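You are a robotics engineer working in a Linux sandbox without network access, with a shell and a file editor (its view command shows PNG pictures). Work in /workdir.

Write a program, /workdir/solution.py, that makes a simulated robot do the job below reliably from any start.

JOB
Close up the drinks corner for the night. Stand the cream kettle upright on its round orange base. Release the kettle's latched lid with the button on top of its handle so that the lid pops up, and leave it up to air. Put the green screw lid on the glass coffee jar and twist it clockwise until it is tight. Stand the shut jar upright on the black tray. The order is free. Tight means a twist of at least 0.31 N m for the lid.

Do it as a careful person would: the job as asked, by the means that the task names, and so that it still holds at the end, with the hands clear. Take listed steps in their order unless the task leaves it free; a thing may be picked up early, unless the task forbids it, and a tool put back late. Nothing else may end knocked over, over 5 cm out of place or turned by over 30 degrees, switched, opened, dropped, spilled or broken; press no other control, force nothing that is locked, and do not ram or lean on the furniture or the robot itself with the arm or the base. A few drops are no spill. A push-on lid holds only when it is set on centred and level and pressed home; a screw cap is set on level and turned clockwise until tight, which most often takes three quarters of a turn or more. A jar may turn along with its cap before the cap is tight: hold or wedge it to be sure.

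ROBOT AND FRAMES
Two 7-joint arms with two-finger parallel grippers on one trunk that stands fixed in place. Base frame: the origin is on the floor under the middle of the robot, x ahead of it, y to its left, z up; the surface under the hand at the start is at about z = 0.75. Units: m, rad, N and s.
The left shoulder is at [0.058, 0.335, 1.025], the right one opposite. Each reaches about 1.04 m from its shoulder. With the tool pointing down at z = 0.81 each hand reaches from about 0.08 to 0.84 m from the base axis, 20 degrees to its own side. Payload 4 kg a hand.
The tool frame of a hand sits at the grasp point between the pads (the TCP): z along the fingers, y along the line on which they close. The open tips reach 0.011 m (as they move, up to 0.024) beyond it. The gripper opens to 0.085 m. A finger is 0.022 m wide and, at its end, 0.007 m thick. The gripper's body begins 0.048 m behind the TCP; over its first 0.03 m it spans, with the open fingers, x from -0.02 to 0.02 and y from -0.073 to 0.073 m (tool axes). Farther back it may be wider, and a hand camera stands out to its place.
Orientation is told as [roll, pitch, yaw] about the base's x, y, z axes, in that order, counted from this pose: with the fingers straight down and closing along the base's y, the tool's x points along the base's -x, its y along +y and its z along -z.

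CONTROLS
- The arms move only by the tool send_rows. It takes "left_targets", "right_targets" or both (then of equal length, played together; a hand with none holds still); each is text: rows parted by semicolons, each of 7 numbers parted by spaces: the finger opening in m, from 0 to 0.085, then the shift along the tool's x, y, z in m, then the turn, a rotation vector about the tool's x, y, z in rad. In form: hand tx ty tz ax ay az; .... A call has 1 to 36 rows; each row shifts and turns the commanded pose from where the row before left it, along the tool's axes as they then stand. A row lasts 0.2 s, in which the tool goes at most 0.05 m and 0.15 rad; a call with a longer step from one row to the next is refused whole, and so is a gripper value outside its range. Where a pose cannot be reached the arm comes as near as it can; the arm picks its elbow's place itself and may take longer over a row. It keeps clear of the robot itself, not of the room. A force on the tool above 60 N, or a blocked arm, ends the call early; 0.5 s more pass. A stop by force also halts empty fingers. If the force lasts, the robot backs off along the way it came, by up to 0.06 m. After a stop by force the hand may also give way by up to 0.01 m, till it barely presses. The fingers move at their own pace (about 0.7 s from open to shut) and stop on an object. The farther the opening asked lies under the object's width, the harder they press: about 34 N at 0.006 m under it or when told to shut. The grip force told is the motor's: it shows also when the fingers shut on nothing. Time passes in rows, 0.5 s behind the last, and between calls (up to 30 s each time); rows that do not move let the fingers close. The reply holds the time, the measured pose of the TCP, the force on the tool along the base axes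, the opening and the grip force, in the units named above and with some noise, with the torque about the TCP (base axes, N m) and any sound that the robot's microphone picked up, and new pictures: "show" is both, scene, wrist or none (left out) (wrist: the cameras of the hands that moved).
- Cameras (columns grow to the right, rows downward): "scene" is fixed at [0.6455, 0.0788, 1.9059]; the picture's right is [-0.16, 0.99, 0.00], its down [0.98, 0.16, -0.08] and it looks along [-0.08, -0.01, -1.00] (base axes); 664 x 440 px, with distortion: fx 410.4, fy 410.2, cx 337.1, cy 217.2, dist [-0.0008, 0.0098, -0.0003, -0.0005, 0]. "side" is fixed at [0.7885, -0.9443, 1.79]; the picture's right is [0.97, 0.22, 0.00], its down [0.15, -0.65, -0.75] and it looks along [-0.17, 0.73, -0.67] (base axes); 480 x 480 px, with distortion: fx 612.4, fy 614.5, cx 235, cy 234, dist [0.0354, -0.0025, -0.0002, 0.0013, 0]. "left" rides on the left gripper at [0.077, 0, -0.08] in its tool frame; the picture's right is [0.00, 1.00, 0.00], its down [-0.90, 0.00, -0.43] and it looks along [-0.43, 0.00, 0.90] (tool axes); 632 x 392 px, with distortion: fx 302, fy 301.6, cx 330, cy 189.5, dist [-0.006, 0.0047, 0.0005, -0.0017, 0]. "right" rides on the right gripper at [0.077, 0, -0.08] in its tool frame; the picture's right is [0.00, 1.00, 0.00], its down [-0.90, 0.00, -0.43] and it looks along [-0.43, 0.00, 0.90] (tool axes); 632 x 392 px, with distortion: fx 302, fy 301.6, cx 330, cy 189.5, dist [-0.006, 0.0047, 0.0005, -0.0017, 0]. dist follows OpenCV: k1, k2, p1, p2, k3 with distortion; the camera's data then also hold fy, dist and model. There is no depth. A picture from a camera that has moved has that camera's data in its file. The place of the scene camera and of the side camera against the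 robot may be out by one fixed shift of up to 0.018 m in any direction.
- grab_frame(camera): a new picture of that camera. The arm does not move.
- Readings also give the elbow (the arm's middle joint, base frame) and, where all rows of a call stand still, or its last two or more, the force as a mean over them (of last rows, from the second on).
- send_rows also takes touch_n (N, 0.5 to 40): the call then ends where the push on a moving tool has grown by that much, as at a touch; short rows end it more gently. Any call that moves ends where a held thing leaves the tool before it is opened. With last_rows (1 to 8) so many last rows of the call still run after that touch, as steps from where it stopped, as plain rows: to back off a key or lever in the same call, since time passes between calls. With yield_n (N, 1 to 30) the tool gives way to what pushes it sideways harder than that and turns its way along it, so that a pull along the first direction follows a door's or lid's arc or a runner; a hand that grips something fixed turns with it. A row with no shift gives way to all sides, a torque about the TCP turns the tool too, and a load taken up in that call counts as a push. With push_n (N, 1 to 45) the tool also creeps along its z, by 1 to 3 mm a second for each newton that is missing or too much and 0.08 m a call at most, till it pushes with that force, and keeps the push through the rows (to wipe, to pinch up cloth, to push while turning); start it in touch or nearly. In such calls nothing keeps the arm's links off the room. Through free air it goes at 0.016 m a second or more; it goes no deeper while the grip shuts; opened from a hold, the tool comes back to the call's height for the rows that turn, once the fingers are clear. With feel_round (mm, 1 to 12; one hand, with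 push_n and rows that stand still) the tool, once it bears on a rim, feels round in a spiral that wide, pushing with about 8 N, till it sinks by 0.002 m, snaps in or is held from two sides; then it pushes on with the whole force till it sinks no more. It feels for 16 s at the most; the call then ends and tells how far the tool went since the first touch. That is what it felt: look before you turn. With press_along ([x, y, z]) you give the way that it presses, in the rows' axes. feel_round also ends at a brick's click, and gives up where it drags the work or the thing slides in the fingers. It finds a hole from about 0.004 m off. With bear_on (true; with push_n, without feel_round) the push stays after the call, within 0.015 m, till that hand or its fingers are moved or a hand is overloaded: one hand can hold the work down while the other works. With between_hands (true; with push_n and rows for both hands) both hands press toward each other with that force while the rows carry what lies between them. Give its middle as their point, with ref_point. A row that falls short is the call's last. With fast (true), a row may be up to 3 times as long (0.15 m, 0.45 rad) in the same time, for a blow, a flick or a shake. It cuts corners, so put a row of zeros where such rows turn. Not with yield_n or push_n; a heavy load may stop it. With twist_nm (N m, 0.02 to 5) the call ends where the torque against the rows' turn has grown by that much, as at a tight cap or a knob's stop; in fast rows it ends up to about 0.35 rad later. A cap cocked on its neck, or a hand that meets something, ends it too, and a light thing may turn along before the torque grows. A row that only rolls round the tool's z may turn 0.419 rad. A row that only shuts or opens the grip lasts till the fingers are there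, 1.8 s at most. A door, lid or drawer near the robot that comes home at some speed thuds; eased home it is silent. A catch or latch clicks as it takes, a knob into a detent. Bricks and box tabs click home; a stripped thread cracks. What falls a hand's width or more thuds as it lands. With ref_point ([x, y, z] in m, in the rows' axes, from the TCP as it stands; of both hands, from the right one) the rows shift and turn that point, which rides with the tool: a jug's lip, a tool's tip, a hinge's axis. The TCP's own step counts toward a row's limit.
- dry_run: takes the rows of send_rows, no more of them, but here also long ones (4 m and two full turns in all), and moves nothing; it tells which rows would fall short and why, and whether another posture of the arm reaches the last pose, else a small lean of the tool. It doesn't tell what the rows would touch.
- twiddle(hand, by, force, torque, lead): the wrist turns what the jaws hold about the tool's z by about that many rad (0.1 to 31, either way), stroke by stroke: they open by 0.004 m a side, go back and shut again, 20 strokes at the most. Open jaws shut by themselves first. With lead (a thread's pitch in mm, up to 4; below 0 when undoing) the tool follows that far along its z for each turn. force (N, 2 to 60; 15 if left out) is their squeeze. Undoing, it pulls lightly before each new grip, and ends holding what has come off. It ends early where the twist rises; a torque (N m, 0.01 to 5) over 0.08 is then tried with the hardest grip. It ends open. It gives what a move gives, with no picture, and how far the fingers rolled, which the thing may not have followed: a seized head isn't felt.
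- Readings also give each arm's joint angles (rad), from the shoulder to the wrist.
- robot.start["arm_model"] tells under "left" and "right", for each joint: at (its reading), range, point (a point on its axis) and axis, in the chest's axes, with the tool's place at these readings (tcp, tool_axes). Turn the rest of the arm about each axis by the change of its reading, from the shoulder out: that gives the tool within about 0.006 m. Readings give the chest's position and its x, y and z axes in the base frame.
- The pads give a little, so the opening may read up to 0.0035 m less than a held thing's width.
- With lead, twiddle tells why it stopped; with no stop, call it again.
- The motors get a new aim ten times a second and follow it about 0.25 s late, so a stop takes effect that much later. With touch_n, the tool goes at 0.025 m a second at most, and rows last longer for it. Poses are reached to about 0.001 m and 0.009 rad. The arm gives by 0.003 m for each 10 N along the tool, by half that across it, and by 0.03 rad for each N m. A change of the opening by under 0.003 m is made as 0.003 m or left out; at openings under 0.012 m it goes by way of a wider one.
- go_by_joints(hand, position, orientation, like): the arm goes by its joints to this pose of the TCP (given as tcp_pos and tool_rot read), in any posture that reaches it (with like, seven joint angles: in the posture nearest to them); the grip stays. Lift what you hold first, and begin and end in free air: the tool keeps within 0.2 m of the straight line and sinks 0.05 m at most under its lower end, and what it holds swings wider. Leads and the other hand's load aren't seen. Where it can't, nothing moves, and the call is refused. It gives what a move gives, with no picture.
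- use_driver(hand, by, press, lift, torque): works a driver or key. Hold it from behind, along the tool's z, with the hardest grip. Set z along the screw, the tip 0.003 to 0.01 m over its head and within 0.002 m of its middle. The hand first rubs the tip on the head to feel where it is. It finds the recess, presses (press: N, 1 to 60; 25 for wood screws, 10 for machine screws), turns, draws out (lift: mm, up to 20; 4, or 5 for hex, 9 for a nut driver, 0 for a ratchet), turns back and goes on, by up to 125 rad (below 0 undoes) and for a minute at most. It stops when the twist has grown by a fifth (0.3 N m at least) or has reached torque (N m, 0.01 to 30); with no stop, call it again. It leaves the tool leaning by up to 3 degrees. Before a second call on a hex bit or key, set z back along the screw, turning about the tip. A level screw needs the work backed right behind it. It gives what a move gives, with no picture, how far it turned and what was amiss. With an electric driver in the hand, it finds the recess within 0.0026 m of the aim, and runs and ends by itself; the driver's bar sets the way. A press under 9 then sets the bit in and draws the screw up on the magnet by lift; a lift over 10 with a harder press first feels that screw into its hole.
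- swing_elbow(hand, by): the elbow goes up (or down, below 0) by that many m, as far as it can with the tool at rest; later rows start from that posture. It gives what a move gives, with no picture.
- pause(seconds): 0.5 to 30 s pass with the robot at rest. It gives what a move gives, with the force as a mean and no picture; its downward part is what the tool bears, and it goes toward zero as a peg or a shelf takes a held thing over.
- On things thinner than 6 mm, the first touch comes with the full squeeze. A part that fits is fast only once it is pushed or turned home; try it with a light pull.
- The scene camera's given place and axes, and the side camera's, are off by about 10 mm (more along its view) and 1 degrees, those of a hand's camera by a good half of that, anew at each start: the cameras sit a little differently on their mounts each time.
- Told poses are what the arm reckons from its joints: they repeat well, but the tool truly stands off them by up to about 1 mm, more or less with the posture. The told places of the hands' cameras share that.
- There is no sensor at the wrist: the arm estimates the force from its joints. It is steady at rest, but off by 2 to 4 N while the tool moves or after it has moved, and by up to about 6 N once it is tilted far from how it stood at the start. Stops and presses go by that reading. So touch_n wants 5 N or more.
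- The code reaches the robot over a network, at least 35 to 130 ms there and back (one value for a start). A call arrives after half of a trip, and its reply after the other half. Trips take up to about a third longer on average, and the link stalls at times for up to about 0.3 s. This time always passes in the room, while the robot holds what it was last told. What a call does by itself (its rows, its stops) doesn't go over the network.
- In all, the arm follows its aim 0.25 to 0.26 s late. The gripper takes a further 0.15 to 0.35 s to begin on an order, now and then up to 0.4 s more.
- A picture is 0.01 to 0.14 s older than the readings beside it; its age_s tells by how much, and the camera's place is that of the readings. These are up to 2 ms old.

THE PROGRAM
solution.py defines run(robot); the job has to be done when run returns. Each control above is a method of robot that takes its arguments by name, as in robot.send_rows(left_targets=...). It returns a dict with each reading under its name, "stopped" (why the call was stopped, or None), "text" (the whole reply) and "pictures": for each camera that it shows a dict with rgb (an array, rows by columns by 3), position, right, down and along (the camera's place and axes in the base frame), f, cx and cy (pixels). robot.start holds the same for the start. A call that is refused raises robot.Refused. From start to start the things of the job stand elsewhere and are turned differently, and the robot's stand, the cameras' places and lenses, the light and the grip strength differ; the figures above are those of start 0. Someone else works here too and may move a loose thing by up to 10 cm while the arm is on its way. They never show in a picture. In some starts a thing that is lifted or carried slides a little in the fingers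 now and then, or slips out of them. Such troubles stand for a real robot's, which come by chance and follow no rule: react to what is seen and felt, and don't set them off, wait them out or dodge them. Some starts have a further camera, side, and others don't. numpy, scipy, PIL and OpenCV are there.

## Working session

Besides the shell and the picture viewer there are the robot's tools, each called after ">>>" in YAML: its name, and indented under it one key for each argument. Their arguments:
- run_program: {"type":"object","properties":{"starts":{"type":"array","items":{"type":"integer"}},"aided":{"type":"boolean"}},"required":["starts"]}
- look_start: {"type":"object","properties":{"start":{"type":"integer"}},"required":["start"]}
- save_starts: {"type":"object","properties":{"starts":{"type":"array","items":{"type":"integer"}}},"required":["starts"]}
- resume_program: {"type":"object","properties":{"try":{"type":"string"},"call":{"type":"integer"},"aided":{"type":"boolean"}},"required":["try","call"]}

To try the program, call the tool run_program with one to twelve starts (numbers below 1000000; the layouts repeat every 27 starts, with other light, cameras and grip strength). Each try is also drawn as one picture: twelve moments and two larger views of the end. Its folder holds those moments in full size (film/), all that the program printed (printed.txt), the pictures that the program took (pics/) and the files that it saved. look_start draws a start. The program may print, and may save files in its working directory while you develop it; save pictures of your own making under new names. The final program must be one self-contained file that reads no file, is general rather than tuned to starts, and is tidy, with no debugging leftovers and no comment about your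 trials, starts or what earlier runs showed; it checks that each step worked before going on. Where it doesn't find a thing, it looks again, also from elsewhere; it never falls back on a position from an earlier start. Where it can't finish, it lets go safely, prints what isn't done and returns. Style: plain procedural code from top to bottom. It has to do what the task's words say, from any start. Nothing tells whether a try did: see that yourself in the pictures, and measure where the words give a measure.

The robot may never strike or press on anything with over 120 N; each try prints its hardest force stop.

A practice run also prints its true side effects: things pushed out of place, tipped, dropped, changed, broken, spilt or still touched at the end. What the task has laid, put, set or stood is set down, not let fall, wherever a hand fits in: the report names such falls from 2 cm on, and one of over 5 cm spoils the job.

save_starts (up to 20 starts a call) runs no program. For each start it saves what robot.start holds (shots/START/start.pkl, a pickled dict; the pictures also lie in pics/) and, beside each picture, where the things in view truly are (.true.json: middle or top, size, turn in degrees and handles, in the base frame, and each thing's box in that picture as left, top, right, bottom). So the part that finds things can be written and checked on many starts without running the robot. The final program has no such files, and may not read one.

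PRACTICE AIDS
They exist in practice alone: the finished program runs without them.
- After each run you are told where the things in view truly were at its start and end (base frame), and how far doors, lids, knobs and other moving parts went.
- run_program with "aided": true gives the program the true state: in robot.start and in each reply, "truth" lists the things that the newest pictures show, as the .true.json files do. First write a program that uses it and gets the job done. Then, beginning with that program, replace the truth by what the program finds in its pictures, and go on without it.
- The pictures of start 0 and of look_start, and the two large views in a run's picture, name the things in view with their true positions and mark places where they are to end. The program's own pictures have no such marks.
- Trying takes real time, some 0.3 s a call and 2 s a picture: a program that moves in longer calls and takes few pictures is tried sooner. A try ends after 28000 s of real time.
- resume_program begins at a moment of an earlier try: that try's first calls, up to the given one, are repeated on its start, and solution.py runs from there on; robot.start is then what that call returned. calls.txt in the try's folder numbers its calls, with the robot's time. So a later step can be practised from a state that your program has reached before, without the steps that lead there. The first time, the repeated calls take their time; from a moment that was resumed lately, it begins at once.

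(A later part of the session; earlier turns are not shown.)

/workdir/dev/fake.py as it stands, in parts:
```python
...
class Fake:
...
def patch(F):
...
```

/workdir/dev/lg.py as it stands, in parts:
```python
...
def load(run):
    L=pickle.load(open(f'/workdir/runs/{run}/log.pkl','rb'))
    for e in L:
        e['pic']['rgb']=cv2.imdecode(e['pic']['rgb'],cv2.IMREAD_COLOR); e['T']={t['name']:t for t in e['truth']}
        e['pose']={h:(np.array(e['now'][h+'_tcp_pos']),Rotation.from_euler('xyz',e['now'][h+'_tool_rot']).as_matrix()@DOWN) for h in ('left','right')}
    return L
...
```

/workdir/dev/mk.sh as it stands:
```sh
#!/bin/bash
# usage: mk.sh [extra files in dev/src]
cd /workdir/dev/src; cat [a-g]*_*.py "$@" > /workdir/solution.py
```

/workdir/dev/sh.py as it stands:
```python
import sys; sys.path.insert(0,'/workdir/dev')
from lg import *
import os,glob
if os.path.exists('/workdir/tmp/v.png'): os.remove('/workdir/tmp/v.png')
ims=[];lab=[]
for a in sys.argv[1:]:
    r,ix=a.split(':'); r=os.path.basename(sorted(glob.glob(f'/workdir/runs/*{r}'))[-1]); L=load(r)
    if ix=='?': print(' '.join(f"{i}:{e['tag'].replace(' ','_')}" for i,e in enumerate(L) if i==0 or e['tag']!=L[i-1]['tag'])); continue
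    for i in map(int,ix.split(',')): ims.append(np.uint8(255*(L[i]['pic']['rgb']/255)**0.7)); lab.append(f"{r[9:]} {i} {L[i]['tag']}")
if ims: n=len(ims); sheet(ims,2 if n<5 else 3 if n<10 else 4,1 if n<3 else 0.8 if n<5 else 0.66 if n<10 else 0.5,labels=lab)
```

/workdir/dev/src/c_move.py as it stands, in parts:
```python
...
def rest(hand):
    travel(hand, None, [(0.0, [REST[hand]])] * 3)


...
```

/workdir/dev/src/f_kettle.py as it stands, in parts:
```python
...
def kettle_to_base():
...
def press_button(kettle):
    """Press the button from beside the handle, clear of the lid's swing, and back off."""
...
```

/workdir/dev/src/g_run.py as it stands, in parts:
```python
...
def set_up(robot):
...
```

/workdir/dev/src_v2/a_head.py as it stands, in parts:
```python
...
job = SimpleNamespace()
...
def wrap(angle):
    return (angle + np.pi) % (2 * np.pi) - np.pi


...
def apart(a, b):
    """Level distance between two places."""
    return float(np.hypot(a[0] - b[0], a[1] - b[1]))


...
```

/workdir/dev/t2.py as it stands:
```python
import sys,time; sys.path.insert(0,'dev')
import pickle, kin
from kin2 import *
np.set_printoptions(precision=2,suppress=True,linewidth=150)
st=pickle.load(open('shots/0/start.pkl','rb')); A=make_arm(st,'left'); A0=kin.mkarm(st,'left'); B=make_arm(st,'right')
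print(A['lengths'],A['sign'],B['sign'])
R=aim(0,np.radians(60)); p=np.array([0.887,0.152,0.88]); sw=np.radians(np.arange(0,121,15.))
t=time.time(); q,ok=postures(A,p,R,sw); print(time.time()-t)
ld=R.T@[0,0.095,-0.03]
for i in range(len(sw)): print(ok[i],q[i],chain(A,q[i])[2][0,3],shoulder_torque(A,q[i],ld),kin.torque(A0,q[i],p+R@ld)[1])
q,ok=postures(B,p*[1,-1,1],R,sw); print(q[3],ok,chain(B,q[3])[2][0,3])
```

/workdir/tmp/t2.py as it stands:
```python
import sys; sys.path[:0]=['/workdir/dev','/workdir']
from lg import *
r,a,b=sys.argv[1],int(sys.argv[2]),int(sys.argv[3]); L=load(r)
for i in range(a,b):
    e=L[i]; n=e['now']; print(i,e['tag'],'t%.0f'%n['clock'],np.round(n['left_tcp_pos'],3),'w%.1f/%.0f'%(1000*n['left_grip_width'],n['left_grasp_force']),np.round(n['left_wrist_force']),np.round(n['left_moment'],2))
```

```bash
cd /workdir; dev/mk.sh z_log.py; python -c "import solution"
```

```text
(no output)
```

>>> run_program:
  starts: [1102,1084,1081,1083,1085,1088,1091,1092,1093,1094,1104,1106]

```text
start 1102: the program ran to its end; ended at 419 s after 259 calls; force stops 0; side effects: none; picture: runs/045_start1102/film.png
truly, at the start (base frame, m): electric kettle middle [0.616, 0.166, 0.824], turned -89.0 degrees; kettle base top [0.81, 0.229, 0.766], turned 130.0 degrees; kettle lid middle [0.616, 0.183, 0.896], turned to 0.0 degrees (shut 0.0, open 80.0); coffee jar middle [0.389, 0.12, 0.804], turned 74.0 degrees; tea tray top [0.52, -0.202, 0.755], turned 5.0 degrees; desk light switch rocker middle [0.13, 0.484, 1.143], turned to 7.0 degrees (shut -7.0, open 7.0); kettle lid button middle [0.618, 0.11, 0.898], slid to -0.0 (shut 0.0, open 0.003); leather tray middle [0.52, -0.202, 0.761], turned 5.0 degrees; lid middle [0.42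, 0.2, 0.763], turned -90.0 degrees; kettle switch middle [0.618, 0.104, 0.765], turned to -0.0 degrees (shut 0.0, open 14.0)
truly, at the end (base frame, m): electric kettle middle [0.807, 0.212, 0.84], turned -105.0 degrees; kettle base top [0.809, 0.229, 0.766], turned 130.0 degrees; kettle lid middle [0.798, 0.181, 0.973], turned to 80.0 degrees (shut 0.0, open 80.0); coffee jar middle [0.518, -0.203, 0.809], turned 75.0 degrees; tea tray top [0.52, -0.202, 0.755], turned 5.0 degrees; kettle lid button middle [0.792, 0.158, 0.914], slid to -0.0 (shut 0.0, open 0.003); teaspoon middle [0.582, -0.678, 0.757], turned -2.0 degrees; cleaning cloth middle [0.695, -0.511, 0.755], its own corners [[0.547, -0.462, 0.751], [0.683, -0.645, 0.751], [0.826, -0.57, 0.754], [0.694, -0.392, 0.773]], 66% lying open; lid middle [0.518, -0.203, 0.853], turned 43.0 degrees; tea bag middle [0.547, -0.76, 0.76]; tea bag middle [0.61, -0.758, 0.76]; bamboo dish middle [0.61, -0.758, 0.757], turned -89.0 degrees; mobile phone middle [0.613, 0.329, 0.755], turned -84.0 degrees; tea bag middle [0.673, -0.756, 0.76]; kettle switch middle [0.791, 0.153, 0.781], turned to 0.0 degrees (shut 0.0, open 14.0)
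truly, parts that move: kettle lid turns from 0 (shut) to 80 (open) degrees: 0 at the start, 0 to 80 on the way, 80 at the end; desk light switch rocker turns from -7 (shut) to 7 (open) degrees: 7 at the start, 7 to 7 on the way, 7 at the end; kettle lid button slides from 0 (shut) to 3 (open) mm: -0 at the start, -0 to 0.8 on the way, -0 at the end; kettle switch turns from 0 (shut) to 14 (open) degrees: -0 at the start, -0 to -0 on the way, 0 at the end; earbud case lid turns from 0 (shut) to 100 (open) degrees: -0 at the start, -0 to -0 on the way, -0 at the end
sv6 dz-17 cal6/0.8 MOVED tray [39,48] 2 t98 slid lid [0,0,4] turned287 F39/39 The lid is screwed on with 1.01 N m.
REF z-8 slid kettle [0,3,-7] slid kettle [0,-3,-5] (4.3/0.30) low19 (3.0/0.49) low26 (3.3/0.61) low18 (5.7/0.20) z7 Done: screwing the lid tight on the jar.
Done: standing the shut jar on the tray.
Done: standing the kettle on its base.
Done: popping the kettle's lid.

start 1084: the program ran to its end; ended at 465 s after 244 calls; force stops 0; side effects: none; picture: runs/045_start1084/film.png
truly, at the start (base frame, m): electric kettle middle [0.639, 0.148, 0.824], turned 28.0 degrees; kettle base top [0.912, 0.405, 0.766], turned -90.0 degrees; kettle lid middle [0.624, 0.14, 0.896], turned to 0.0 degrees (shut 0.0, open 80.0); coffee jar middle [0.337, 0.051, 0.804], turned -63.0 degrees; tea tray top [0.502, -0.185, 0.755], turned -79.0 degrees; desk light switch rocker middle [0.18, 0.484, 1.143], turned to 7.0 degrees (shut -7.0, open 7.0); kettle lid button middle [0.688, 0.174, 0.898], slid to -0.0 (shut 0.0, open 0.003); lid middle [0.47, 0.2, 0.763], turned -90.0 degrees; leather tray middle [0.502, -0.185, 0.761], turned -79.0 degrees
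truly, at the end (base frame, m): electric kettle middle [0.915, 0.389, 0.84], turned -86.0 degrees; kettle base top [0.912, 0.405, 0.766], turned -90.0 degrees; kettle lid middle [0.917, 0.356, 0.973], turned to 80.0 degrees (shut 0.0, open 80.0); coffee jar middle [0.501, -0.186, 0.809], turned -68.0 degrees; tea tray top [0.502, -0.185, 0.755], turned -79.0 degrees; teaspoon middle [0.632, -0.678, 0.757], turned -2.0 degrees; lid middle [0.501, -0.186, 0.854], turned 71.0 degrees; cleaning cloth middle [0.745, -0.511, 0.755], its own corners [[0.597, -0.462, 0.751], [0.733, -0.645, 0.751], [0.876, -0.57, 0.754], [0.744, -0.392, 0.773]], 66% lying open; tea bag middle [0.597, -0.76, 0.76]; tea bag middle [0.66, -0.758, 0.76]; bamboo dish middle [0.66, -0.758, 0.757], turned -89.0 degrees; mobile phone middle [0.663, 0.329, 0.755], turned -84.0 degrees
truly, parts that move: kettle lid turns from 0 (shut) to 80 (open) degrees: 0 at the start, 0 to 80 on the way, 80 at the end; desk light switch rocker turns from -7 (shut) to 7 (open) degrees: 7 at the start, 7 to 7 on the way, 7 at the end; kettle lid button slides from 0 (shut) to 3 (open) mm: -0 at the start, -0 to 2.9 on the way, -0 at the end; kettle switch turns from 0 (shut) to 14 (open) degrees: -0 at the start, -0 to -0 on the way, 0 at the end; earbud case lid turns from 0 (shut) to 100 (open) degrees: -0 at the start, -0 to -0 on the way, -0 at the end; top desk drawer slides from 0 (shut) to 360 (open) mm: 0 at the start, 0 to 0 on the way, 0 at the end; middle desk drawer slides from 0 (shut) to 360 (open) mm: 0 at the start, 0 to 0 on the way, 0 at the end
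sv6 dz-9 cal7/0.7 REF REF slid lid [0,-1,8] feel6 turned267 F41/42 The lid is screwed on with 0.66 N m.
z-1 turn_kettle z-2 slid kettle [0,1,-4] (5.7/0.26) low15 (8.5/0.08) z12 Done: screwing the lid tight on the jar.
Done: standing the shut jar on the tray.
Done: standing the kettle on its base.
Done: popping the kettle's lid.

start 1081: the program ran to its end; ended at 365 s after 204 calls; force stops 0; side effects: none; picture: runs/045_start1081/film.png
truly, at the start (base frame, m): electric kettle middle [0.69, 0.123, 0.824], turned -90.0 degrees; kettle base top [0.887, 0.247, 0.766], turned -88.0 degrees; kettle lid middle [0.69, 0.14, 0.896], turned to 0.0 degrees (shut 0.0, open 80.0); coffee jar middle [0.415, 0.286, 0.804], turned -80.0 degrees; tea tray top [0.423, -0.069, 0.755], turned 63.0 degrees; desk light switch rocker middle [0.18, 0.484, 1.143], turned to 7.0 degrees (shut -7.0, open 7.0); leather tray middle [0.423, -0.069, 0.761], turned 63.0 degrees; kettle lid button middle [0.69, 0.067, 0.898], slid to -0.0 (shut 0.0, open 0.003); lid middle [0.47, 0.2, 0.763], turned -90.0 degrees
truly, at the end (base frame, m): electric kettle middle [0.888, 0.23, 0.84], turned -97.0 degrees; kettle base top [0.887, 0.247, 0.766], turned -88.0 degrees; kettle lid middle [0.884, 0.197, 0.973], turned to 80.0 degrees (shut 0.0, open 80.0); coffee jar middle [0.424, -0.067, 0.809], turned -10.0 degrees; tea tray top [0.423, -0.069, 0.755], turned 63.0 degrees; teaspoon middle [0.632, -0.678, 0.757], turned -2.0 degrees; lid middle [0.424, -0.067, 0.854], turned -168.0 degrees; cleaning cloth middle [0.745, -0.511, 0.755], its own corners [[0.597, -0.462, 0.751], [0.733, -0.645, 0.751], [0.876, -0.57, 0.754], [0.744, -0.392, 0.773]], 66% lying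 open; kettle lid button middle [0.881, 0.174, 0.914], slid to -0.0 (shut 0.0, open 0.003); tea bag middle [0.597, -0.76, 0.76]; tea bag middle [0.66, -0.758, 0.76]; bamboo dish middle [0.66, -0.758, 0.757], turned -89.0 degrees; mobile phone middle [0.663, 0.329, 0.755], turned -84.0 degrees
truly, parts that move: kettle lid turns from 0 (shut) to 80 (open) degrees: 0 at the start, 0 to 80 on the way, 80 at the end; desk light switch rocker turns from -7 (shut) to 7 (open) degrees: 7 at the start, 7 to 7 on the way, 7 at the end; kettle lid button slides from 0 (shut) to 3 (open) mm: -0 at the start, -0 to 2.5 on the way, -0 at the end; kettle switch turns from 0 (shut) to 14 (open) degrees: -0 at the start, -0 to -0 on the way, 0 at the end; earbud case lid turns from 0 (shut) to 100 (open) degrees: -0 at the start, -0 to -0 on the way, -0 at the end; top desk drawer slides from 0 (shut) to 360 (open) mm: 0 at the start, 0 to 0 on the way, 0 at the end; middle desk drawer slides from 0 (shut) to 360 (open) mm: 0 at the start, 0 to 0 on the way, 0 at the end
sv6 dz-9 cal7/0.9 turned267 F27/27 The lid is screwed on with 0.60 N m.
z-2 (4.8/0.28) low15 (7.5/0.11) z10 Done: screwing the lid tight on the jar.
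Done: standing the shut jar on the tray.
Done: standing the kettle on its base.
Done: popping the kettle's lid.

start 1083: the program ran to its end; ended at 441 s after 241 calls; force stops 0; side effects: none; picture: runs/045_start1083/film.png
truly, at the start (base frame, m): electric kettle middle [0.63, 0.089, 0.824], turned 0.0 degrees; kettle base top [0.873, 0.234, 0.766], turned -147.0 degrees; kettle lid middle [0.613, 0.089, 0.896], turned to 0.0 degrees (shut 0.0, open 80.0); coffee jar middle [0.358, 0.048, 0.804], turned 59.0 degrees; tea tray top [0.479, -0.198, 0.755], turned -8.0 degrees; desk light switch rocker middle [0.18, 0.484, 1.143], turned to 7.0 degrees (shut -7.0, open 7.0); leather tray middle [0.479, -0.198, 0.761], turned -8.0 degrees; kettle lid button middle [0.686, 0.089, 0.898], slid to -0.0 (shut 0.0, open 0.003); lid middle [0.47, 0.2, 0.763], turned -90.0 degrees
truly, at the end (base frame, m): electric kettle middle [0.87, 0.218, 0.84], turned -106.0 degrees; kettle base top [0.873, 0.234, 0.766], turned -147.0 degrees; kettle lid middle [0.861, 0.186, 0.973], turned to 80.0 degrees (shut 0.0, open 80.0); coffee jar middle [0.478, -0.2, 0.809], turned 60.0 degrees; tea tray top [0.479, -0.198, 0.755], turned -8.0 degrees; lid middle [0.478, -0.2, 0.853], turned 73.0 degrees; kettle lid button middle [0.855, 0.164, 0.914], slid to -0.0 (shut 0.0, open 0.003); teaspoon middle [0.632, -0.678, 0.757], turned -2.0 degrees; cleaning cloth middle [0.745, -0.511, 0.755], its own corners [[0.597, -0.462, 0.751], [0.733, -0.645, 0.751], [0.876, -0.57, 0.754], [0.744, -0.392, 0.773]], 66% lying open; tea bag middle [0.597, -0.76, 0.76]; bamboo dish middle [0.66, -0.758, 0.757], turned -89.0 degrees; mobile phone middle [0.663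, 0.329, 0.755], turned -84.0 degrees
truly, parts that move: kettle lid turns from 0 (shut) to 80 (open) degrees: 0 at the start, 0 to 80 on the way, 80 at the end; desk light switch rocker turns from -7 (shut) to 7 (open) degrees: 7 at the start, 7 to 7 on the way, 7 at the end; kettle lid button slides from 0 (shut) to 3 (open) mm: -0 at the start, -0 to 3 on the way, -0 at the end; kettle switch turns from 0 (shut) to 14 (open) degrees: -0 at the start, -0 to -0 on the way, 0 at the end; earbud case lid turns from 0 (shut) to 100 (open) degrees: -0 at the start, -0 to -0 on the way, -0 at the end; top desk drawer slides from 0 (shut) to 360 (open) mm: 0 at the start, 0 to 0 on the way, 0 at the end
sv6 dz9 cal7/0.7 REF turned272 F32/32 The lid is screwed on with 0.88 N m.
z-6 turn_kettle z-2 slid kettle [0,-3,1] (6.5/0.15) low16 (9.4/0.20) z15 Done: screwing the lid tight on the jar.
Done: standing the shut jar on the tray.
Done: standing the kettle on its base.
Done: popping the kettle's lid.

start 1085: the program ran to its end; ended at 498 s after 255 calls; force stops 0; side effects: none; picture: runs/045_start1085/film.png
truly, at the start (base frame, m): electric kettle middle [0.632, 0.135, 0.824], turned 25.0 degrees; kettle base top [0.912, 0.405, 0.766], turned -90.0 degrees; kettle lid middle [0.617, 0.128, 0.896], turned to 0.0 degrees (shut 0.0, open 80.0); coffee jar middle [0.347, 0.163, 0.804], turned -169.0 degrees; tea tray top [0.444, -0.178, 0.755], turned -57.0 degrees; desk light switch rocker middle [0.18, 0.484, 1.143], turned to 7.0 degrees (shut -7.0, open 7.0); kettle lid button middle [0.683, 0.158, 0.898], slid to -0.0 (shut 0.0, open 0.003); leather tray middle [0.444, -0.178, 0.761], turned -57.0 degrees; lid middle [0.47, 0.2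, 0.763], turned -90.0 degrees
truly, at the end (base frame, m): electric kettle middle [0.899, 0.416, 0.84], turned 148.0 degrees; kettle base top [0.912, 0.405, 0.766], turned -90.0 degrees; kettle lid middle [0.871, 0.433, 0.973], turned to 80.0 degrees (shut 0.0, open 80.0); coffee jar middle [0.443, -0.181, 0.809], turned -170.0 degrees; tea tray top [0.444, -0.178, 0.755], turned -57.0 degrees; teaspoon middle [0.632, -0.678, 0.757], turned -2.0 degrees; lid middle [0.443, -0.181, 0.853], turned 132.0 degrees; cleaning cloth middle [0.745, -0.511, 0.755], its own corners [[0.597, -0.462, 0.751], [0.733, -0.645, 0.751], [0.876, -0.57, 0.754], [0.744, -0.392, 0.773]], 66% lying open; tea bag middle [0.597, -0.76, 0.76]; bamboo dish middle [0.66, -0.758, 0.757], turned -89.0 degrees; mobile phone middle [0.663, 0.329, 0.755], turned -84.0 degrees
truly, parts that move: kettle lid turns from 0 (shut) to 80 (open) degrees: 0 at the start, 0 to 80 on the way, 80 at the end; desk light switch rocker turns from -7 (shut) to 7 (open) degrees: 7 at the start, 7 to 7 on the way, 7 at the end; kettle lid button slides from 0 (shut) to 3 (open) mm: -0 at the start, -0 to 0.6 on the way, -0 at the end; kettle switch turns from 0 (shut) to 14 (open) degrees: -0 at the start, -0 to -0 on the way, 0 at the end; earbud case lid turns from 0 (shut) to 100 (open) degrees: -0 at the start, -0 to -0 on the way, -0 at the end; top desk drawer slides from 0 (shut) to 360 (open) mm: 0 at the start, 0 to 0 on the way, 0 at the end; middle desk drawer slides from 0 (shut) to 360 (open) mm: 0 at the start, 0 to 0 on the way, 0 at the end
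sv6 dz-3 cal7/0.9 feel18 turned271 F31/31 The lid is screwed on with 0.61 N m.
z-7 turn_kettle z-4 (5.7/0.23) low15 (8.2/0.13) z13 Done: screwing the lid tight on the jar.
Done: standing the shut jar on the tray.
Done: standing the kettle on its base.
Done: popping the kettle's lid.

start 1088: the program ran to its end; ended at 414 s after 264 calls; force stops 0; side effects: none; picture: runs/045_start1088/film.png
truly, at the start (base frame, m): electric kettle middle [0.646, 0.144, 0.824], turned -26.0 degrees; kettle base top [0.912, 0.405, 0.766], turned -90.0 degrees; kettle lid middle [0.631, 0.151, 0.896], turned to 0.0 degrees (shut 0.0, open 80.0); coffee jar middle [0.514, 0.292, 0.804], turned -108.0 degrees; tea tray top [0.477, -0.117, 0.755], turned -9.0 degrees; desk light switch rocker middle [0.18, 0.485, 1.143], turned to 7.0 degrees (shut -7.0, open 7.0); leather tray middle [0.477, -0.117, 0.761], turned -9.0 degrees; lid middle [0.47, 0.2, 0.763], turned -90.0 degrees; kettle lid button middle [0.696, 0.119, 0.898], slid to -0.0 (shut 0.0, open 0.003); mobile phone middle [0.663, 0.329, 0.755], turned -84.0 degrees
truly, at the end (base frame, m): electric kettle middle [0.916, 0.39, 0.84], turned -85.0 degrees; kettle base top [0.912, 0.405, 0.766], turned -90.0 degrees; kettle lid middle [0.918, 0.357, 0.973], turned to 80.0 degrees (shut 0.0, open 80.0); coffee jar middle [0.479, -0.117, 0.809], turned -80.0 degrees; tea tray top [0.477, -0.117, 0.755], turned -9.0 degrees; teaspoon middle [0.632, -0.678, 0.757], turned -2.0 degrees; cleaning cloth middle [0.745, -0.511, 0.755], its own corners [[0.597, -0.462, 0.751], [0.733, -0.645, 0.751], [0.876, -0.57, 0.754], [0.744, -0.392, 0.773]], 66% lying open; tea bag middle [0.597, -0.76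, 0.76]; lid middle [0.479, -0.117, 0.853], turned 101.0 degrees; tea bag middle [0.66, -0.758, 0.76]; bamboo dish middle [0.66, -0.758, 0.757], turned -89.0 degrees; mobile phone middle [0.663, 0.329, 0.755], turned -84.0 degrees
truly, parts that move: kettle lid turns from 0 (shut) to 80 (open) degrees: 0 at the start, 0 to 80 on the way, 80 at the end; desk light switch rocker turns from -7 (shut) to 7 (open) degrees: 7 at the start, 7 to 7 on the way, 7 at the end; kettle lid button slides from 0 (shut) to 3 (open) mm: -0 at the start, -0 to 0.5 on the way, -0 at the end; kettle switch turns from 0 (shut) to 14 (open) degrees: -0 at the start, -0 to -0 on the way, 0 at the end; earbud case lid turns from 0 (shut) to 100 (open) degrees: -0 at the start, -0 to -0 on the way, -0 at the end; top desk drawer slides from 0 (shut) to 360 (open) mm: 0 at the start, 0 to 0 on the way, 0 at the end; middle desk drawer slides from 0 (shut) to 360 (open) mm: 0 at the start, 0 to 0 on the way, 0 at the end
sv6 dz2 cal7/0.4 feel7 turned272 F36/35 The lid is screwed on with 0.88 N m.
slid jar [2,3,-2] slid jar [0,0,0] z-5 turn_kettle z-3 (4.5/0.18) low16 (7.2/0.08) z12 Done: screwing the lid tight on the jar.
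Done: standing the shut jar on the tray.
Done: standing the kettle on its base.
Done: popping the kettle's lid.

start 1091: the program ran to its end; ended at 426 s after 225 calls; force stops 0; side effects: none; picture: runs/045_start1091/film.png
truly, at the start (base frame, m): electric kettle middle [0.581, 0.15, 0.824], turned 179.0 degrees; kettle base top [0.862, 0.455, 0.766], turned -90.0 degrees; kettle lid middle [0.598, 0.15, 0.896], turned to 0.0 degrees (shut 0.0, open 80.0); coffee jar middle [0.288, 0.083, 0.804], turned 12.0 degrees; tea tray top [0.497, -0.187, 0.755], turned -178.0 degrees; kettle lid button middle [0.526, 0.152, 0.898], slid to -0.0 (shut 0.0, open 0.003); lid middle [0.42, 0.25, 0.763], turned -90.0 degrees; leather tray middle [0.497, -0.187, 0.761], turned -178.0 degrees; kettle switch middle [0.52, 0.152, 0.765], turned to -0.0 degrees (shut 0.0, open 14.0); desk light switch rocker middle [0.13, 0.535, 1.143], turned to 7.0 degrees (shut -7.0, open 7.0); mobile phone middle [0.613, 0.379, 0.755], turned -84.0 degrees
truly, at the end (base frame, m): electric kettle middle [0.846, 0.459, 0.84], turned 160.0 degrees; kettle base top [0.862, 0.455, 0.766], turned -90.0 degrees; kettle lid middle [0.815, 0.471, 0.973], turned to 80.0 degrees (shut 0.0, open 80.0); coffee jar middle [0.491, -0.188, 0.809], turned 10.0 degrees; tea tray top [0.497, -0.187, 0.755], turned -178.0 degrees; teaspoon middle [0.582, -0.628, 0.757], turned -2.0 degrees; tea bag middle [0.547, -0.71, 0.76]; cleaning cloth middle [0.695, -0.461, 0.755], its own corners [[0.547, -0.412, 0.751], [0.683, -0.595, 0.751], [0.826, -0.52, 0.754], [0.694, -0.342, 0.773]], 66% lying open; tea bag middle [0.61, -0.708, 0.76]; bamboo dish middle [0.61, -0.708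, 0.757], turned -89.0 degrees; lid middle [0.491, -0.188, 0.854], turned 72.0 degrees; stoneware cup middle [0.769, 0.075, 0.785], turned 44.0 degrees; mobile phone middle [0.613, 0.379, 0.755], turned -84.0 degrees
truly, parts that move: kettle lid turns from 0 (shut) to 80 (open) degrees: 0 at the start, 0 to 80 on the way, 80 at the end; kettle lid button slides from 0 (shut) to 3 (open) mm: -0 at the start, -0 to 3 on the way, -0 at the end; kettle switch turns from 0 (shut) to 14 (open) degrees: -0 at the start, -0 to -0 on the way, 0 at the end; desk light switch rocker turns from -7 (shut) to 7 (open) degrees: 7 at the start, 7 to 7 on the way, 7 at the end; earbud case lid turns from 0 (shut) to 100 (open) degrees: -0 at the start, -0 to -0 on the way, -0 at the end; top desk drawer slides from 0 (shut) to 360 (open) mm: 0 at the start, 0 to 0 on the way, 0 at the end
sv6 dz0 cal6/0.4 MOVED tray [-48,46] 2 t106 REF turned271 F24/24 The lid is screwed on with 0.58 N m.
z-3 (6.1/0.31) low15 (8.9/0.13) z12 Done: screwing the lid tight on the jar.
Done: standing the shut jar on the tray.
Done: standing the kettle on its base.
Done: popping the kettle's lid.

start 1092: the program ran to its end; ended at 388 s after 211 calls; force stops 0; side effects: none; picture: runs/045_start1092/film.png
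truly, at the start (base frame, m): electric kettle middle [0.723, 0.115, 0.824], turned -86.0 degrees; kettle base top [0.923, 0.268, 0.766], turned 1.0 degrees; kettle lid middle [0.722, 0.132, 0.896], turned to 0.0 degrees (shut 0.0, open 80.0); coffee jar middle [0.682, 0.266, 0.804], turned -83.0 degrees; tea tray top [0.438, -0.13, 0.755], turned -92.0 degrees; desk light switch rocker middle [0.23, 0.534, 1.143], turned to 7.0 degrees (shut -7.0, open 7.0); leather tray middle [0.438, -0.13, 0.761], turned -92.0 degrees; lid middle [0.52, 0.25, 0.763], turned -90.0 degrees
truly, at the end (base frame, m): electric kettle middle [0.925, 0.252, 0.84], turned -94.0 degrees; kettle base top [0.924, 0.268, 0.766], turned 1.0 degrees; kettle lid middle [0.923, 0.219, 0.973], turned to 80.0 degrees (shut 0.0, open 80.0); coffee jar middle [0.439, -0.133, 0.809], turned -20.0 degrees; tea tray top [0.438, -0.13, 0.755], turned -92.0 degrees; teaspoon middle [0.682, -0.628, 0.757], turned -2.0 degrees; tea bag middle [0.647, -0.71, 0.76]; tea bag middle [0.71, -0.708, 0.76]; bamboo dish middle [0.71, -0.708, 0.757], turned -89.0 degrees; lid middle [0.439, -0.133, 0.853], turned 31.0 degrees; kettle lid button middle [0.922, 0.196, 0.914], slid to -0.0 (shut 0.0, open 0.003); cleaning cloth middle [0.795, -0.461, 0.755], its own corners [[0.647, -0.412, 0.751], [0.783, -0.595, 0.751], [0.926, -0.52, 0.754], [0.794, -0.342, 0.773]], 66% lying open
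truly, parts that move: kettle lid turns from 0 (shut) to 80 (open) degrees: 0 at the start, 0 to 80 on the way, 80 at the end; desk light switch rocker turns from -7 (shut) to 7 (open) degrees: 7 at the start, 7 to 7 on the way, 7 at the end; kettle lid button slides from 0 (shut) to 3 (open) mm: -0 at the start, -0 to 3 on the way, -0 at the end; kettle switch turns from 0 (shut) to 14 (open) degrees: -0 at the start, -0 to -0 on the way, 0 at the end; earbud case lid turns from 0 (shut) to 100 (open) degrees: -0 at the start, -0 to -0 on the way, -0 at the end; top desk drawer slides from 0 (shut) to 360 (open) mm: 0 at the start, 0 to 0 on the way, 0 at the end; middle desk drawer slides from 0 (shut) to 360 (open) mm: 0 at the start, 0 to 0 on the way, 0 at the end
sv6 dz-15 cal7/0.6 turned285 F27/22 The lid is screwed on with 0.69 N m.
z-5 (6.3/0.32) low16 (9.2/0.08) z9 Done: screwing the lid tight on the jar.
Done: standing the shut jar on the tray.
Done: standing the kettle on its base.
Done: popping the kettle's lid.

start 1093: the program ran to its end; ended at 433 s after 235 calls; force stops 0; side effects: none; picture: runs/045_start1093/film.png
truly, at the start (base frame, m): electric kettle middle [0.647, 0.227, 0.824], turned 170.0 degrees; kettle base top [0.862, 0.455, 0.766], turned -90.0 degrees; kettle lid middle [0.663, 0.224, 0.896], turned to 0.0 degrees (shut 0.0, open 80.0); coffee jar middle [0.302, 0.086, 0.804], turned -40.0 degrees; tea tray top [0.456, -0.11, 0.755], turned 1.0 degrees; desk light switch rocker middle [0.13, 0.535, 1.143], turned to 7.0 degrees (shut -7.0, open 7.0); leather tray middle [0.456, -0.11, 0.761], turned 1.0 degrees; kettle lid button middle [0.592, 0.237, 0.898], slid to -0.0 (shut 0.0, open 0.003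); lid middle [0.42, 0.25, 0.763], turned -90.0 degrees; kettle switch middle [0.586, 0.238, 0.765], turned to -0.0 degrees (shut 0.0, open 14.0)
truly, at the end (base frame, m): electric kettle middle [0.847, 0.464, 0.84], turned 159.0 degrees; kettle base top [0.862, 0.455, 0.766], turned -90.0 degrees; kettle lid middle [0.817, 0.476, 0.973], turned to 80.0 degrees (shut 0.0, open 80.0); coffee jar middle [0.458, -0.109, 0.809], turned -41.0 degrees; tea tray top [0.456, -0.11, 0.755], turned 1.0 degrees; teaspoon middle [0.582, -0.628, 0.757], turned -2.0 degrees; tea bag middle [0.547, -0.71, 0.76]; cleaning cloth middle [0.695, -0.461, 0.755], its own corners [[0.547, -0.412, 0.751], [0.683, -0.595, 0.751], [0.826, -0.52, 0.754], [0.694, -0.342, 0.773]], 66% lying open; tea bag middle [0.61, -0.708, 0.76]; bamboo dish middle [0.61, -0.708, 0.757], turned -89.0 degrees; tea bag middle [0.673, -0.706, 0.76]; lid middle [0.458, -0.109, 0.854], turned 74.0 degrees; stoneware cup middle [0.769, 0.075, 0.785], turned 44.0 degrees; mobile phone middle [0.613, 0.379, 0.755], turned -84.0 degrees
truly, parts that move: kettle lid turns from 0 (shut) to 80 (open) degrees: 0 at the start, 0 to 80 on the way, 80 at the end; desk light switch rocker turns from -7 (shut) to 7 (open) degrees: 7 at the start, 7 to 7 on the way, 7 at the end; kettle lid button slides from 0 (shut) to 3 (open) mm: -0 at the start, -0 to 0.8 on the way, -0 at the end; kettle switch turns from 0 (shut) to 14 (open) degrees: -0 at the start, -0 to -0 on the way, 0 at the end; earbud case lid turns from 0 (shut) to 100 (open) degrees: -0 at the start, -0 to -0 on the way, -0 at the end; top desk drawer slides from 0 (shut) to 360 (open) mm: 0 at the start, 0 to 0 on the way, 0 at the end
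sv6 dz-1 cal6/0.9 REF REF feel6 turned269 F36/36 The lid is screwed on with 0.67 N m.
z-2 (3.3/0.51) low15 (6.1/0.07) z11 Done: screwing the lid tight on the jar.
Done: standing the shut jar on the tray.
Done: standing the kettle on its base.
Done: popping the kettle's lid.

start 1094: the program ran to its end; ended at 367 s after 208 calls; force stops 0; side effects: none; picture: runs/045_start1094/film.png
truly, at the start (base frame, m): electric kettle middle [0.69, 0.173, 0.824], turned -90.0 degrees; kettle base top [0.912, 0.455, 0.766], turned -90.0 degrees; kettle lid middle [0.69, 0.19, 0.896], turned to 0.0 degrees (shut 0.0, open 80.0); coffee jar middle [0.553, 0.273, 0.804], turned -157.0 degrees; tea tray top [0.611, -0.116, 0.755], turned 94.0 degrees; desk light switch rocker middle [0.18, 0.534, 1.143], turned to 7.0 degrees (shut -7.0, open 7.0); kettle lid button middle [0.69, 0.117, 0.898], slid to -0.0 (shut 0.0, open 0.003); lid middle [0.47, 0.25, 0.763], turned -90.0 degrees; leather tray middle [0.611, -0.116, 0.761], turned 94.0 degrees; mobile phone middle [0.663, 0.379, 0.755], turned -84.0 degrees
truly, at the end (base frame, m): electric kettle middle [0.916, 0.437, 0.84], turned -83.0 degrees; kettle base top [0.912, 0.455, 0.766], turned -90.0 degrees; kettle lid middle [0.919, 0.405, 0.973], turned to 80.0 degrees (shut 0.0, open 80.0); coffee jar middle [0.612, -0.118, 0.809], turned -136.0 degrees; tea tray top [0.611, -0.116, 0.755], turned 94.0 degrees; teaspoon middle [0.632, -0.628, 0.757], turned -2.0 degrees; tea bag middle [0.597, -0.71, 0.76]; tea bag middle [0.66, -0.708, 0.76]; bamboo dish middle [0.66, -0.708, 0.757], turned -89.0 degrees; cleaning cloth middle [0.745, -0.461, 0.755], its own corners [[0.597, -0.412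, 0.751], [0.733, -0.595, 0.751], [0.876, -0.52, 0.754], [0.744, -0.342, 0.773]], 66% lying open; lid middle [0.612, -0.118, 0.853], turned 43.0 degrees; tea bag middle [0.723, -0.706, 0.76]
truly, parts that move: kettle lid turns from 0 (shut) to 80 (open) degrees: 0 at the start, 0 to 80 on the way, 80 at the end; desk light switch rocker turns from -7 (shut) to 7 (open) degrees: 7 at the start, 7 to 7 on the way, 7 at the end; kettle lid button slides from 0 (shut) to 3 (open) mm: -0 at the start, -0 to 3 on the way, -0 at the end; kettle switch turns from 0 (shut) to 14 (open) degrees: -0 at the start, -0 to -0 on the way, 0 at the end; earbud case lid turns from 0 (shut) to 100 (open) degrees: -0 at the start, -0 to -0 on the way, -0 at the end
sv6 dz-4 cal7/0.5 MOVED tray [-8,108] 2 t98 turned281 F21/23 The lid is screwed on with 0.56 N m.
z-9 (6.2/0.63) low14 (8.8/0.36) z8 Done: screwing the lid tight on the jar.
Done: standing the shut jar on the tray.
Done: standing the kettle on its base.
Done: popping the kettle's lid.

start 1104: the program ran to its end; ended at 578 s after 306 calls; force stops 0; side effects: none; picture: runs/045_start1104/film.png
truly, at the start (base frame, m): electric kettle middle [0.651, 0.139, 0.824], turned -86.0 degrees; kettle base top [0.975, 0.221, 0.766], turned 32.0 degrees; kettle lid middle [0.65, 0.156, 0.896], turned to 0.0 degrees (shut 0.0, open 80.0); coffee jar middle [0.434, 0.097, 0.804], turned -141.0 degrees; tea tray top [0.483, -0.165, 0.755], turned -71.0 degrees; desk light switch rocker middle [0.18, 0.484, 1.143], turned to 7.0 degrees (shut -7.0, open 7.0); lid middle [0.47, 0.2, 0.763], turned -90.0 degrees; kettle lid button middle [0.656, 0.084, 0.898], slid to -0.0 (shut 0.0, open 0.003);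 mobile phone middle [0.663, 0.329, 0.755], turned -84.0 degrees; leather tray middle [0.483, -0.165, 0.761], turned -71.0 degrees
truly, at the end (base frame, m): electric kettle middle [0.541, 0.144, 0.824], turned 162.0 degrees; kettle base top [0.942, 0.226, 0.766], turned 31.0 degrees; kettle lid middle [0.51, 0.154, 0.957], turned to 80.0 degrees (shut 0.0, open 80.0); coffee jar middle [0.484, -0.166, 0.809], turned -142.0 degrees; tea tray top [0.483, -0.165, 0.755], turned -71.0 degrees; kettle lid button middle [0.487, 0.161, 0.898], slid to -0.0 (shut 0.0, open 0.003); kettle switch middle [0.482, 0.163, 0.765], turned to 0.0 degrees (shut 0.0, open 14.0); teaspoon middle [0.632, -0.678, 0.757], turned -2.0 degrees; cleaning cloth middle [0.745, -0.511, 0.755], its own corners [[0.597, -0.462, 0.751], [0.733, -0.645, 0.751], [0.876, -0.57, 0.754], [0.744, -0.392, 0.773]], 66% lying open; tea bag middle [0.597, -0.76, 0.76]; lid middle [0.484, -0.166, 0.853], turned 58.0 degrees; tea bag middle [0.66, -0.758, 0.76]; bamboo dish middle [0.66, -0.758, 0.757], turned -89.0 degrees; mobile phone middle [0.663, 0.329, 0.755], turned -84.0 degrees
truly, parts that move: kettle lid turns from 0 (shut) to 80 (open) degrees: 0 at the start, 0 to 80 on the way, 80 at the end; desk light switch rocker turns from -7 (shut) to 7 (open) degrees: 7 at the start, 7 to 7 on the way, 7 at the end; kettle lid button slides from 0 (shut) to 3 (open) mm: -0 at the start, -0 to 1.5 on the way, -0 at the end; kettle switch turns from 0 (shut) to 14 (open) degrees: -0 at the start, -0 to -0 on the way, 0 at the end; earbud case lid turns from 0 (shut) to 100 (open) degrees: -0 at the start, -0 to -0 on the way, -0 at the end; top desk drawer slides from 0 (shut) to 360 (open) mm: 0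 at the start, 0 to 0 on the way, 0 at the end; middle desk drawer slides from 0 (shut) to 360 (open) mm: 0 at the start, 0 to 0 on the way, 0 at the end
sv6 dz10 cal7/0.8 MOVED tray [-13,78] 2 t109 feel6 turned271 F34/35 The lid is screwed on with 0.74 N m.
z-5 turn_kettle z-5 pull_base z-5 Setback: the kettle sits askew in the fingers.
  at t400 pic50 ['kettle_to_base', 'carry', 'trimmed', 'check_grip'] None
slid kettle [5,0,-11] retrace (5.2/0.34) low-7 (7.9/0.15) MOVED kettle [-90,-21] 2 t438 z-5 Setback: the kettle stands where it can't be taken.
  at t442 pic56 ['kettle_to_base', 'g', 'turn_kettle'] None
z-5 Setback: the kettle stands where it can't be taken.
  at t457 pic59 ['kettle_to_base', 'g', 'turn_kettle'] None
z-4 Setback: the kettle stands where it can't be taken.
  at t472 pic62 ['kettle_to_base', 'g', 'turn_kettle'] None
z-4 Setback: the kettle stands where it can't be taken.
  at t487 pic65 ['kettle_to_base', 'g', 'turn_kettle'] None
z-4 Setback: the kettle stands where it can't be taken.
  at t504 pic68 ['kettle_to_base', 'g', 'turn_kettle'] None
z-4 Setback: the kettle stands where it can't be taken.
  at t520 pic71 ['kettle_to_base', 'g', 'turn_kettle'] None
z-5 Setback: the kettle stands where it can't be taken.
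  at t537 pic74 ['kettle_to_base', 'g', 'turn_kettle'] None
Done: screwing the lid tight on the jar.
Done: standing the shut jar on the tray.
Not done: standing the kettle on its base.
Done: popping the kettle's lid.

start 1106: the program ran to its end; ended at 478 s after 274 calls; force stops 0; side effects: none; picture: runs/045_start1106/film.png
truly, at the start (base frame, m): electric kettle middle [0.652, 0.145, 0.824], turned 85.0 degrees; kettle base top [0.918, 0.216, 0.766], turned 50.0 degrees; kettle lid middle [0.651, 0.129, 0.896], turned to 0.0 degrees (shut 0.0, open 80.0); coffee jar middle [0.336, -0.01, 0.804], turned -163.0 degrees; tea tray top [0.471, -0.23, 0.755], turned 92.0 degrees; kettle lid button middle [0.657, 0.201, 0.898], slid to -0.0 (shut 0.0, open 0.003); desk light switch rocker middle [0.18, 0.485, 1.143], turned to 7.0 degrees (shut -7.0, open 7.0); leather tray middle [0.471, -0.23, 0.761], turned 92.0 degrees; lid middle [0.47, 0.2, 0.763], turned -90.0 degrees
truly, at the end (base frame, m): electric kettle middle [0.91, 0.232, 0.84], turned 120.0 degrees; kettle base top [0.918, 0.216, 0.766], turned 50.0 degrees; kettle lid middle [0.894, 0.261, 0.973], turned to 80.0 degrees (shut 0.0, open 80.0); coffee jar middle [0.477, -0.231, 0.809], turned -175.0 degrees; tea tray top [0.471, -0.23, 0.755], turned 92.0 degrees; lid middle [0.477, -0.231, 0.853], turned 61.0 degrees; teaspoon middle [0.632, -0.678, 0.757], turned -2.0 degrees; cleaning cloth middle [0.745, -0.511, 0.755], its own corners [[0.597, -0.462, 0.751], [0.733, -0.645, 0.751], [0.876, -0.57, 0.754], [0.744, -0.392, 0.773]], 66% lying open; tea bag middle [0.597, -0.76, 0.76]; kettle lid button middle [0.882, 0.281, 0.914], slid to -0.0 (shut 0.0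, open 0.003); tea bag middle [0.66, -0.758, 0.76]; leather tray middle [0.471, -0.23, 0.761], turned 92.0 degrees; bamboo dish middle [0.66, -0.758, 0.757], turned -89.0 degrees; mobile phone middle [0.663, 0.329, 0.755], turned -84.0 degrees
truly, parts that move: kettle lid turns from 0 (shut) to 80 (open) degrees: 0 at the start, 0 to 80 on the way, 80 at the end; kettle lid button slides from 0 (shut) to 3 (open) mm: -0 at the start, -0 to 0.5 on the way, -0 at the end; desk light switch rocker turns from -7 (shut) to 7 (open) degrees: 7 at the start, 7 to 7 on the way, 7 at the end; kettle switch turns from 0 (shut) to 14 (open) degrees: -0 at the start, -0 to -0 on the way, 0 at the end; earbud case lid turns from 0 (shut) to 100 (open) degrees: -0 at the start, -0 to -0 on the way, -0 at the end; top desk drawer slides from 0 (shut) to 360 (open) mm: 0 at the start, 0 to 0 on the way, 0 at the end; middle desk drawer slides from 0 (shut) to 360 (open) mm: 0 at the start, 0 to 0 on the way, 0 at the end
sv6 dz-1 cal7/0.7 REF turned277 F23/20 The lid is screwed on with 0.72 N m.
z-1 sweep_base z-2 turn_kettle z-2 slid kettle [0,0,-3] (5.3/0.23) low16 (7.5/0.16) z12 Done: screwing the lid tight on the jar.
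Done: standing the shut jar on the tray.
Done: standing the kettle on its base.
Done: popping the kettle's lid.
```

```bash
cd /workdir; python tmp/t2.py 045_start1104 46 56; python dev/sh.py "045_start1104:47,48,49,51,52,53,54,55,50"; python - <<'E'
import sys; sys.path[:0]=['/workdir/dev']
from lg import *
L=load('045_start1104')
for i in (47,49,53,54,55,56): print(i,np.round(L[i]['places']['kettle'],3),np.round(L[i]['pose']['left'][1][:,2],2))
E
```

```text
46 locate kettle t370 [0.595 0.17  1.069] w55.3/0 [ 1. -1. -1.] [0.04 0.09 0.14]
47 locate base t373 [0.848 0.232 0.952] w55.3/0 [-0. -2.  0.] [0.1  0.05 0.14]
48 confirm kettle t385 [0.546 0.098 0.948] w85.1/0 [ 5. -3.  1.] [-0.01  0.47  0.84]
49 sunk t398 [0.552 0.16  0.833] w32.4/20 [ 5. -7.  7.] [-0.21  0.68  0.48]
50 attempt t401 [0.55  0.163 0.875] w44.8/21 [  3.  -5. -11.] [-0.07  1.47  0.61]
51 sunk t401 [0.55  0.163 0.875] w44.8/21 [  3.  -5. -11.] [-0.07  1.47  0.61]
52 sunk t412 [0.552 0.159 0.837] w36.4/18 [ 0. -4.  6.] [-0.26  1.05  0.7 ]
53 locate kettle t436 [0.595 0.169 1.068] w45.5/0 [-2. -1. -0.] [ 0.05 -0.14  0.03]
54 locate kettle t438 [0.505 0.15  1.069] w45.5/0 [-0. -1.  0.] [0.2  0.06 0.15]
55 locate base t442 [0.85  0.234 0.952] w45.5/0 [-1. -3.  1.] [ 0.31 -0.05  0.36]
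47 [ 0.647  0.162  0.75  -3.208] [ 0.47 -0.02 -0.88]
49 [ 0.647  0.162  0.75  -3.208] [ 0.06  0.92 -0.38]
53 [ 0.647  0.162  0.75  -3.208] [ 0.27 -0.04 -0.96]
54 [ 0.556  0.141  0.75  -3.47 ] [ 0.28 -0.05 -0.96]
55 [ 0.557  0.14   0.75  -3.45 ] [ 0.47 -0.03 -0.88]
56 [ 0.557  0.14   0.75  -3.45 ] [ 0.47 -0.03 -0.88]
```

View /workdir/tmp/v.png

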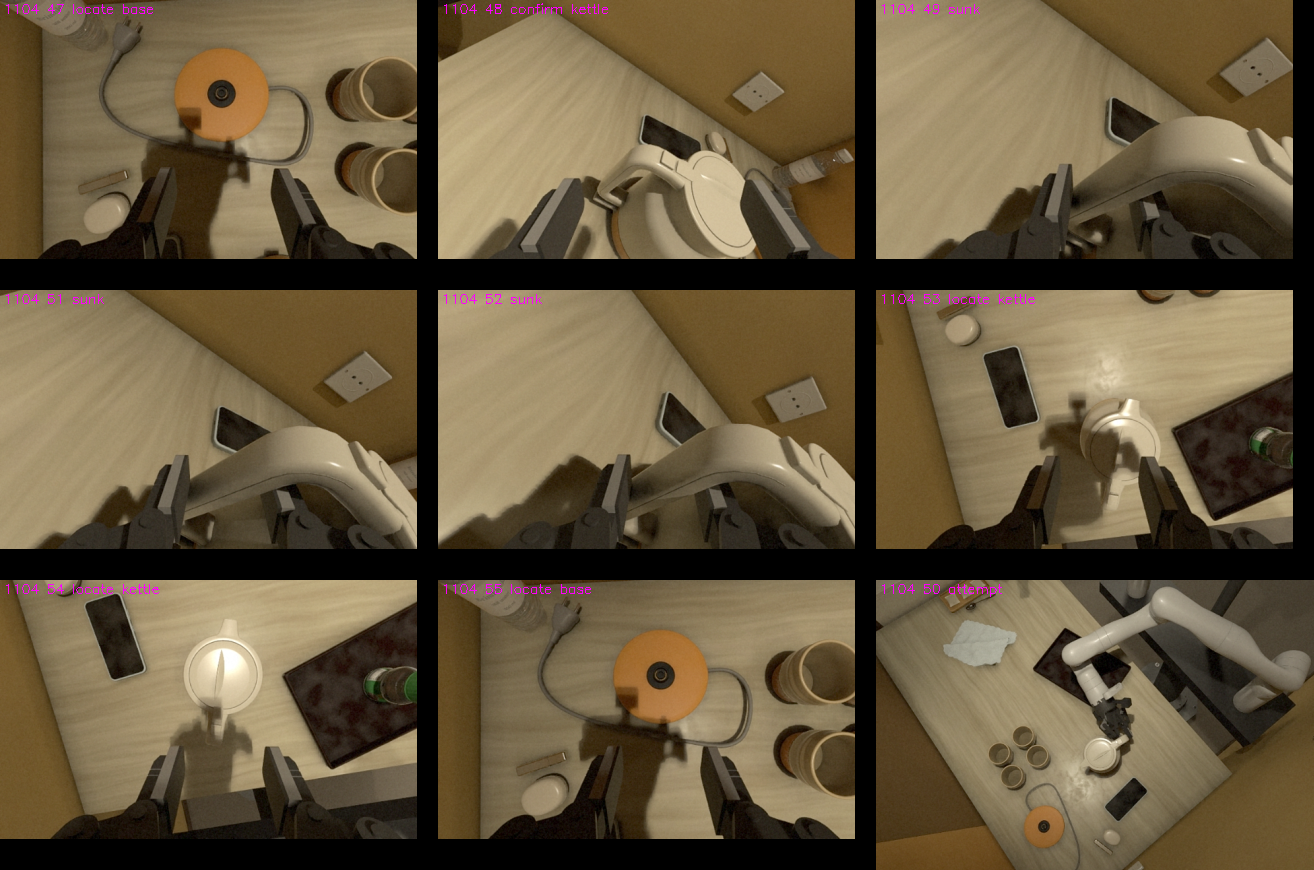

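```bash
cd /workdir; dev/mk.sh; cat > dev/mck.py <<'E'
import sys,io,contextlib,time; sys.path[:0]=['/workdir/dev','/workdir']
import numpy as np, fake, solution as Z
from multiprocessing import Pool
def one(i):
    rng=np.random.default_rng(i); n=i%27; lay={k:np.array(v,float) for k,v in fake.LAY[n].items()}
    while True:
        a=rng.uniform(0,6.28); k=lay['kettle'].copy(); k[:2]+=rng.uniform(0.05,0.1)*np.array([np.cos(a),np.sin(a)]); k[2]+=rng.normal()*0.4
        if Z.apart(k,lay['base'])>0.15 and k[1]<0.27: break
    F=fake.Fake(n,lay); fake.patch(F); Z.set_up(F); Z.job.lid_stage=False; o=io.StringIO(); t=time.time()
    for m in Z.VIEWS: v=lay[m]; Z.job.places[m]=np.r_[v[:2],0.75,v[2] if len(v)>2 else 0]
    Z.job.places['jar']=Z.job.places['tray'].copy(); Z.job.places['kettle']=np.r_[k[:2],0.75,k[2]]
    Z.job.lid_stage=False; res='ok'
    with contextlib.redirect_stdout(o):
        try: Z.rest('right'); Z.kettle_to_base(); Z.job.lid_room=False; Z.press_button(Z.job.places['kettle'])
        except Z.Setback as e: res=str(e)
    return i,n,np.round(k[:2],2),round(np.degrees(Z.wrap(k[2]))),res,o.getvalue()[:80],round(time.time()-t)
if __name__=='__main__':
    with Pool(4) as p: R=p.map(one,range(int(sys.argv[1])),1)
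    bad=[r for r in R if r[4]!='ok' or '!' in r[5]]
    for r in bad: print(*r)
    print(len(bad),'of',len(R),'turns',sum('turn_k' in r[5] for r in R),'max cpu',max(r[6] for r in R))
E
nproc; time OMP_NUM_THREADS=1 OPENBLAS_NUM_THREADS=1 python dev/mck.py 135
```

```text
2
26 26 [0.59 0.13] 111 the kettle stands where it can't be taken turn_kettle  3
51 24 [0.71 0.13] -84 ok turn_kettle !row left slide withdraw [ 0.33  1.2   0.26  0.27  2.96 -2.03  0.18] 3
70 16 [0.6  0.21] 122 the kettle stands where it can't be taken turn_kettle  4
73 19 [0.62 0.17] -106 ok turn_kettle !row left slide withdraw [ 0.62  1.26 -0.07  0.11  0.44  2.04 -2.15] 1
78 24 [0.57 0.2 ] -95 the kettle stands where it can't be taken turn_kettle  3
83 2 [0.82 0.18] 123 the base lies out of reach pull_base  1
93 12 [0.8  0.12] -59 the kettle stands where it can't be taken turn_kettle  5
105 24 [0.59 0.08] -40 the kettle stands where it can't be taken turn_kettle  1
108 0 [0.79 0.08] -44 the kettle stands where it can't be taken turn_kettle  7
125 17 [0.64 0.09] 75 ok turn_kettle !row left slide withdraw [ 0.05  1.36 -0.32  0.02 -0.09  1.97  2.  ] 1
10 of 135 turns 59 max cpu 7
real	0m40.581s
user	1m18.562s
sys	0m1.358s
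```

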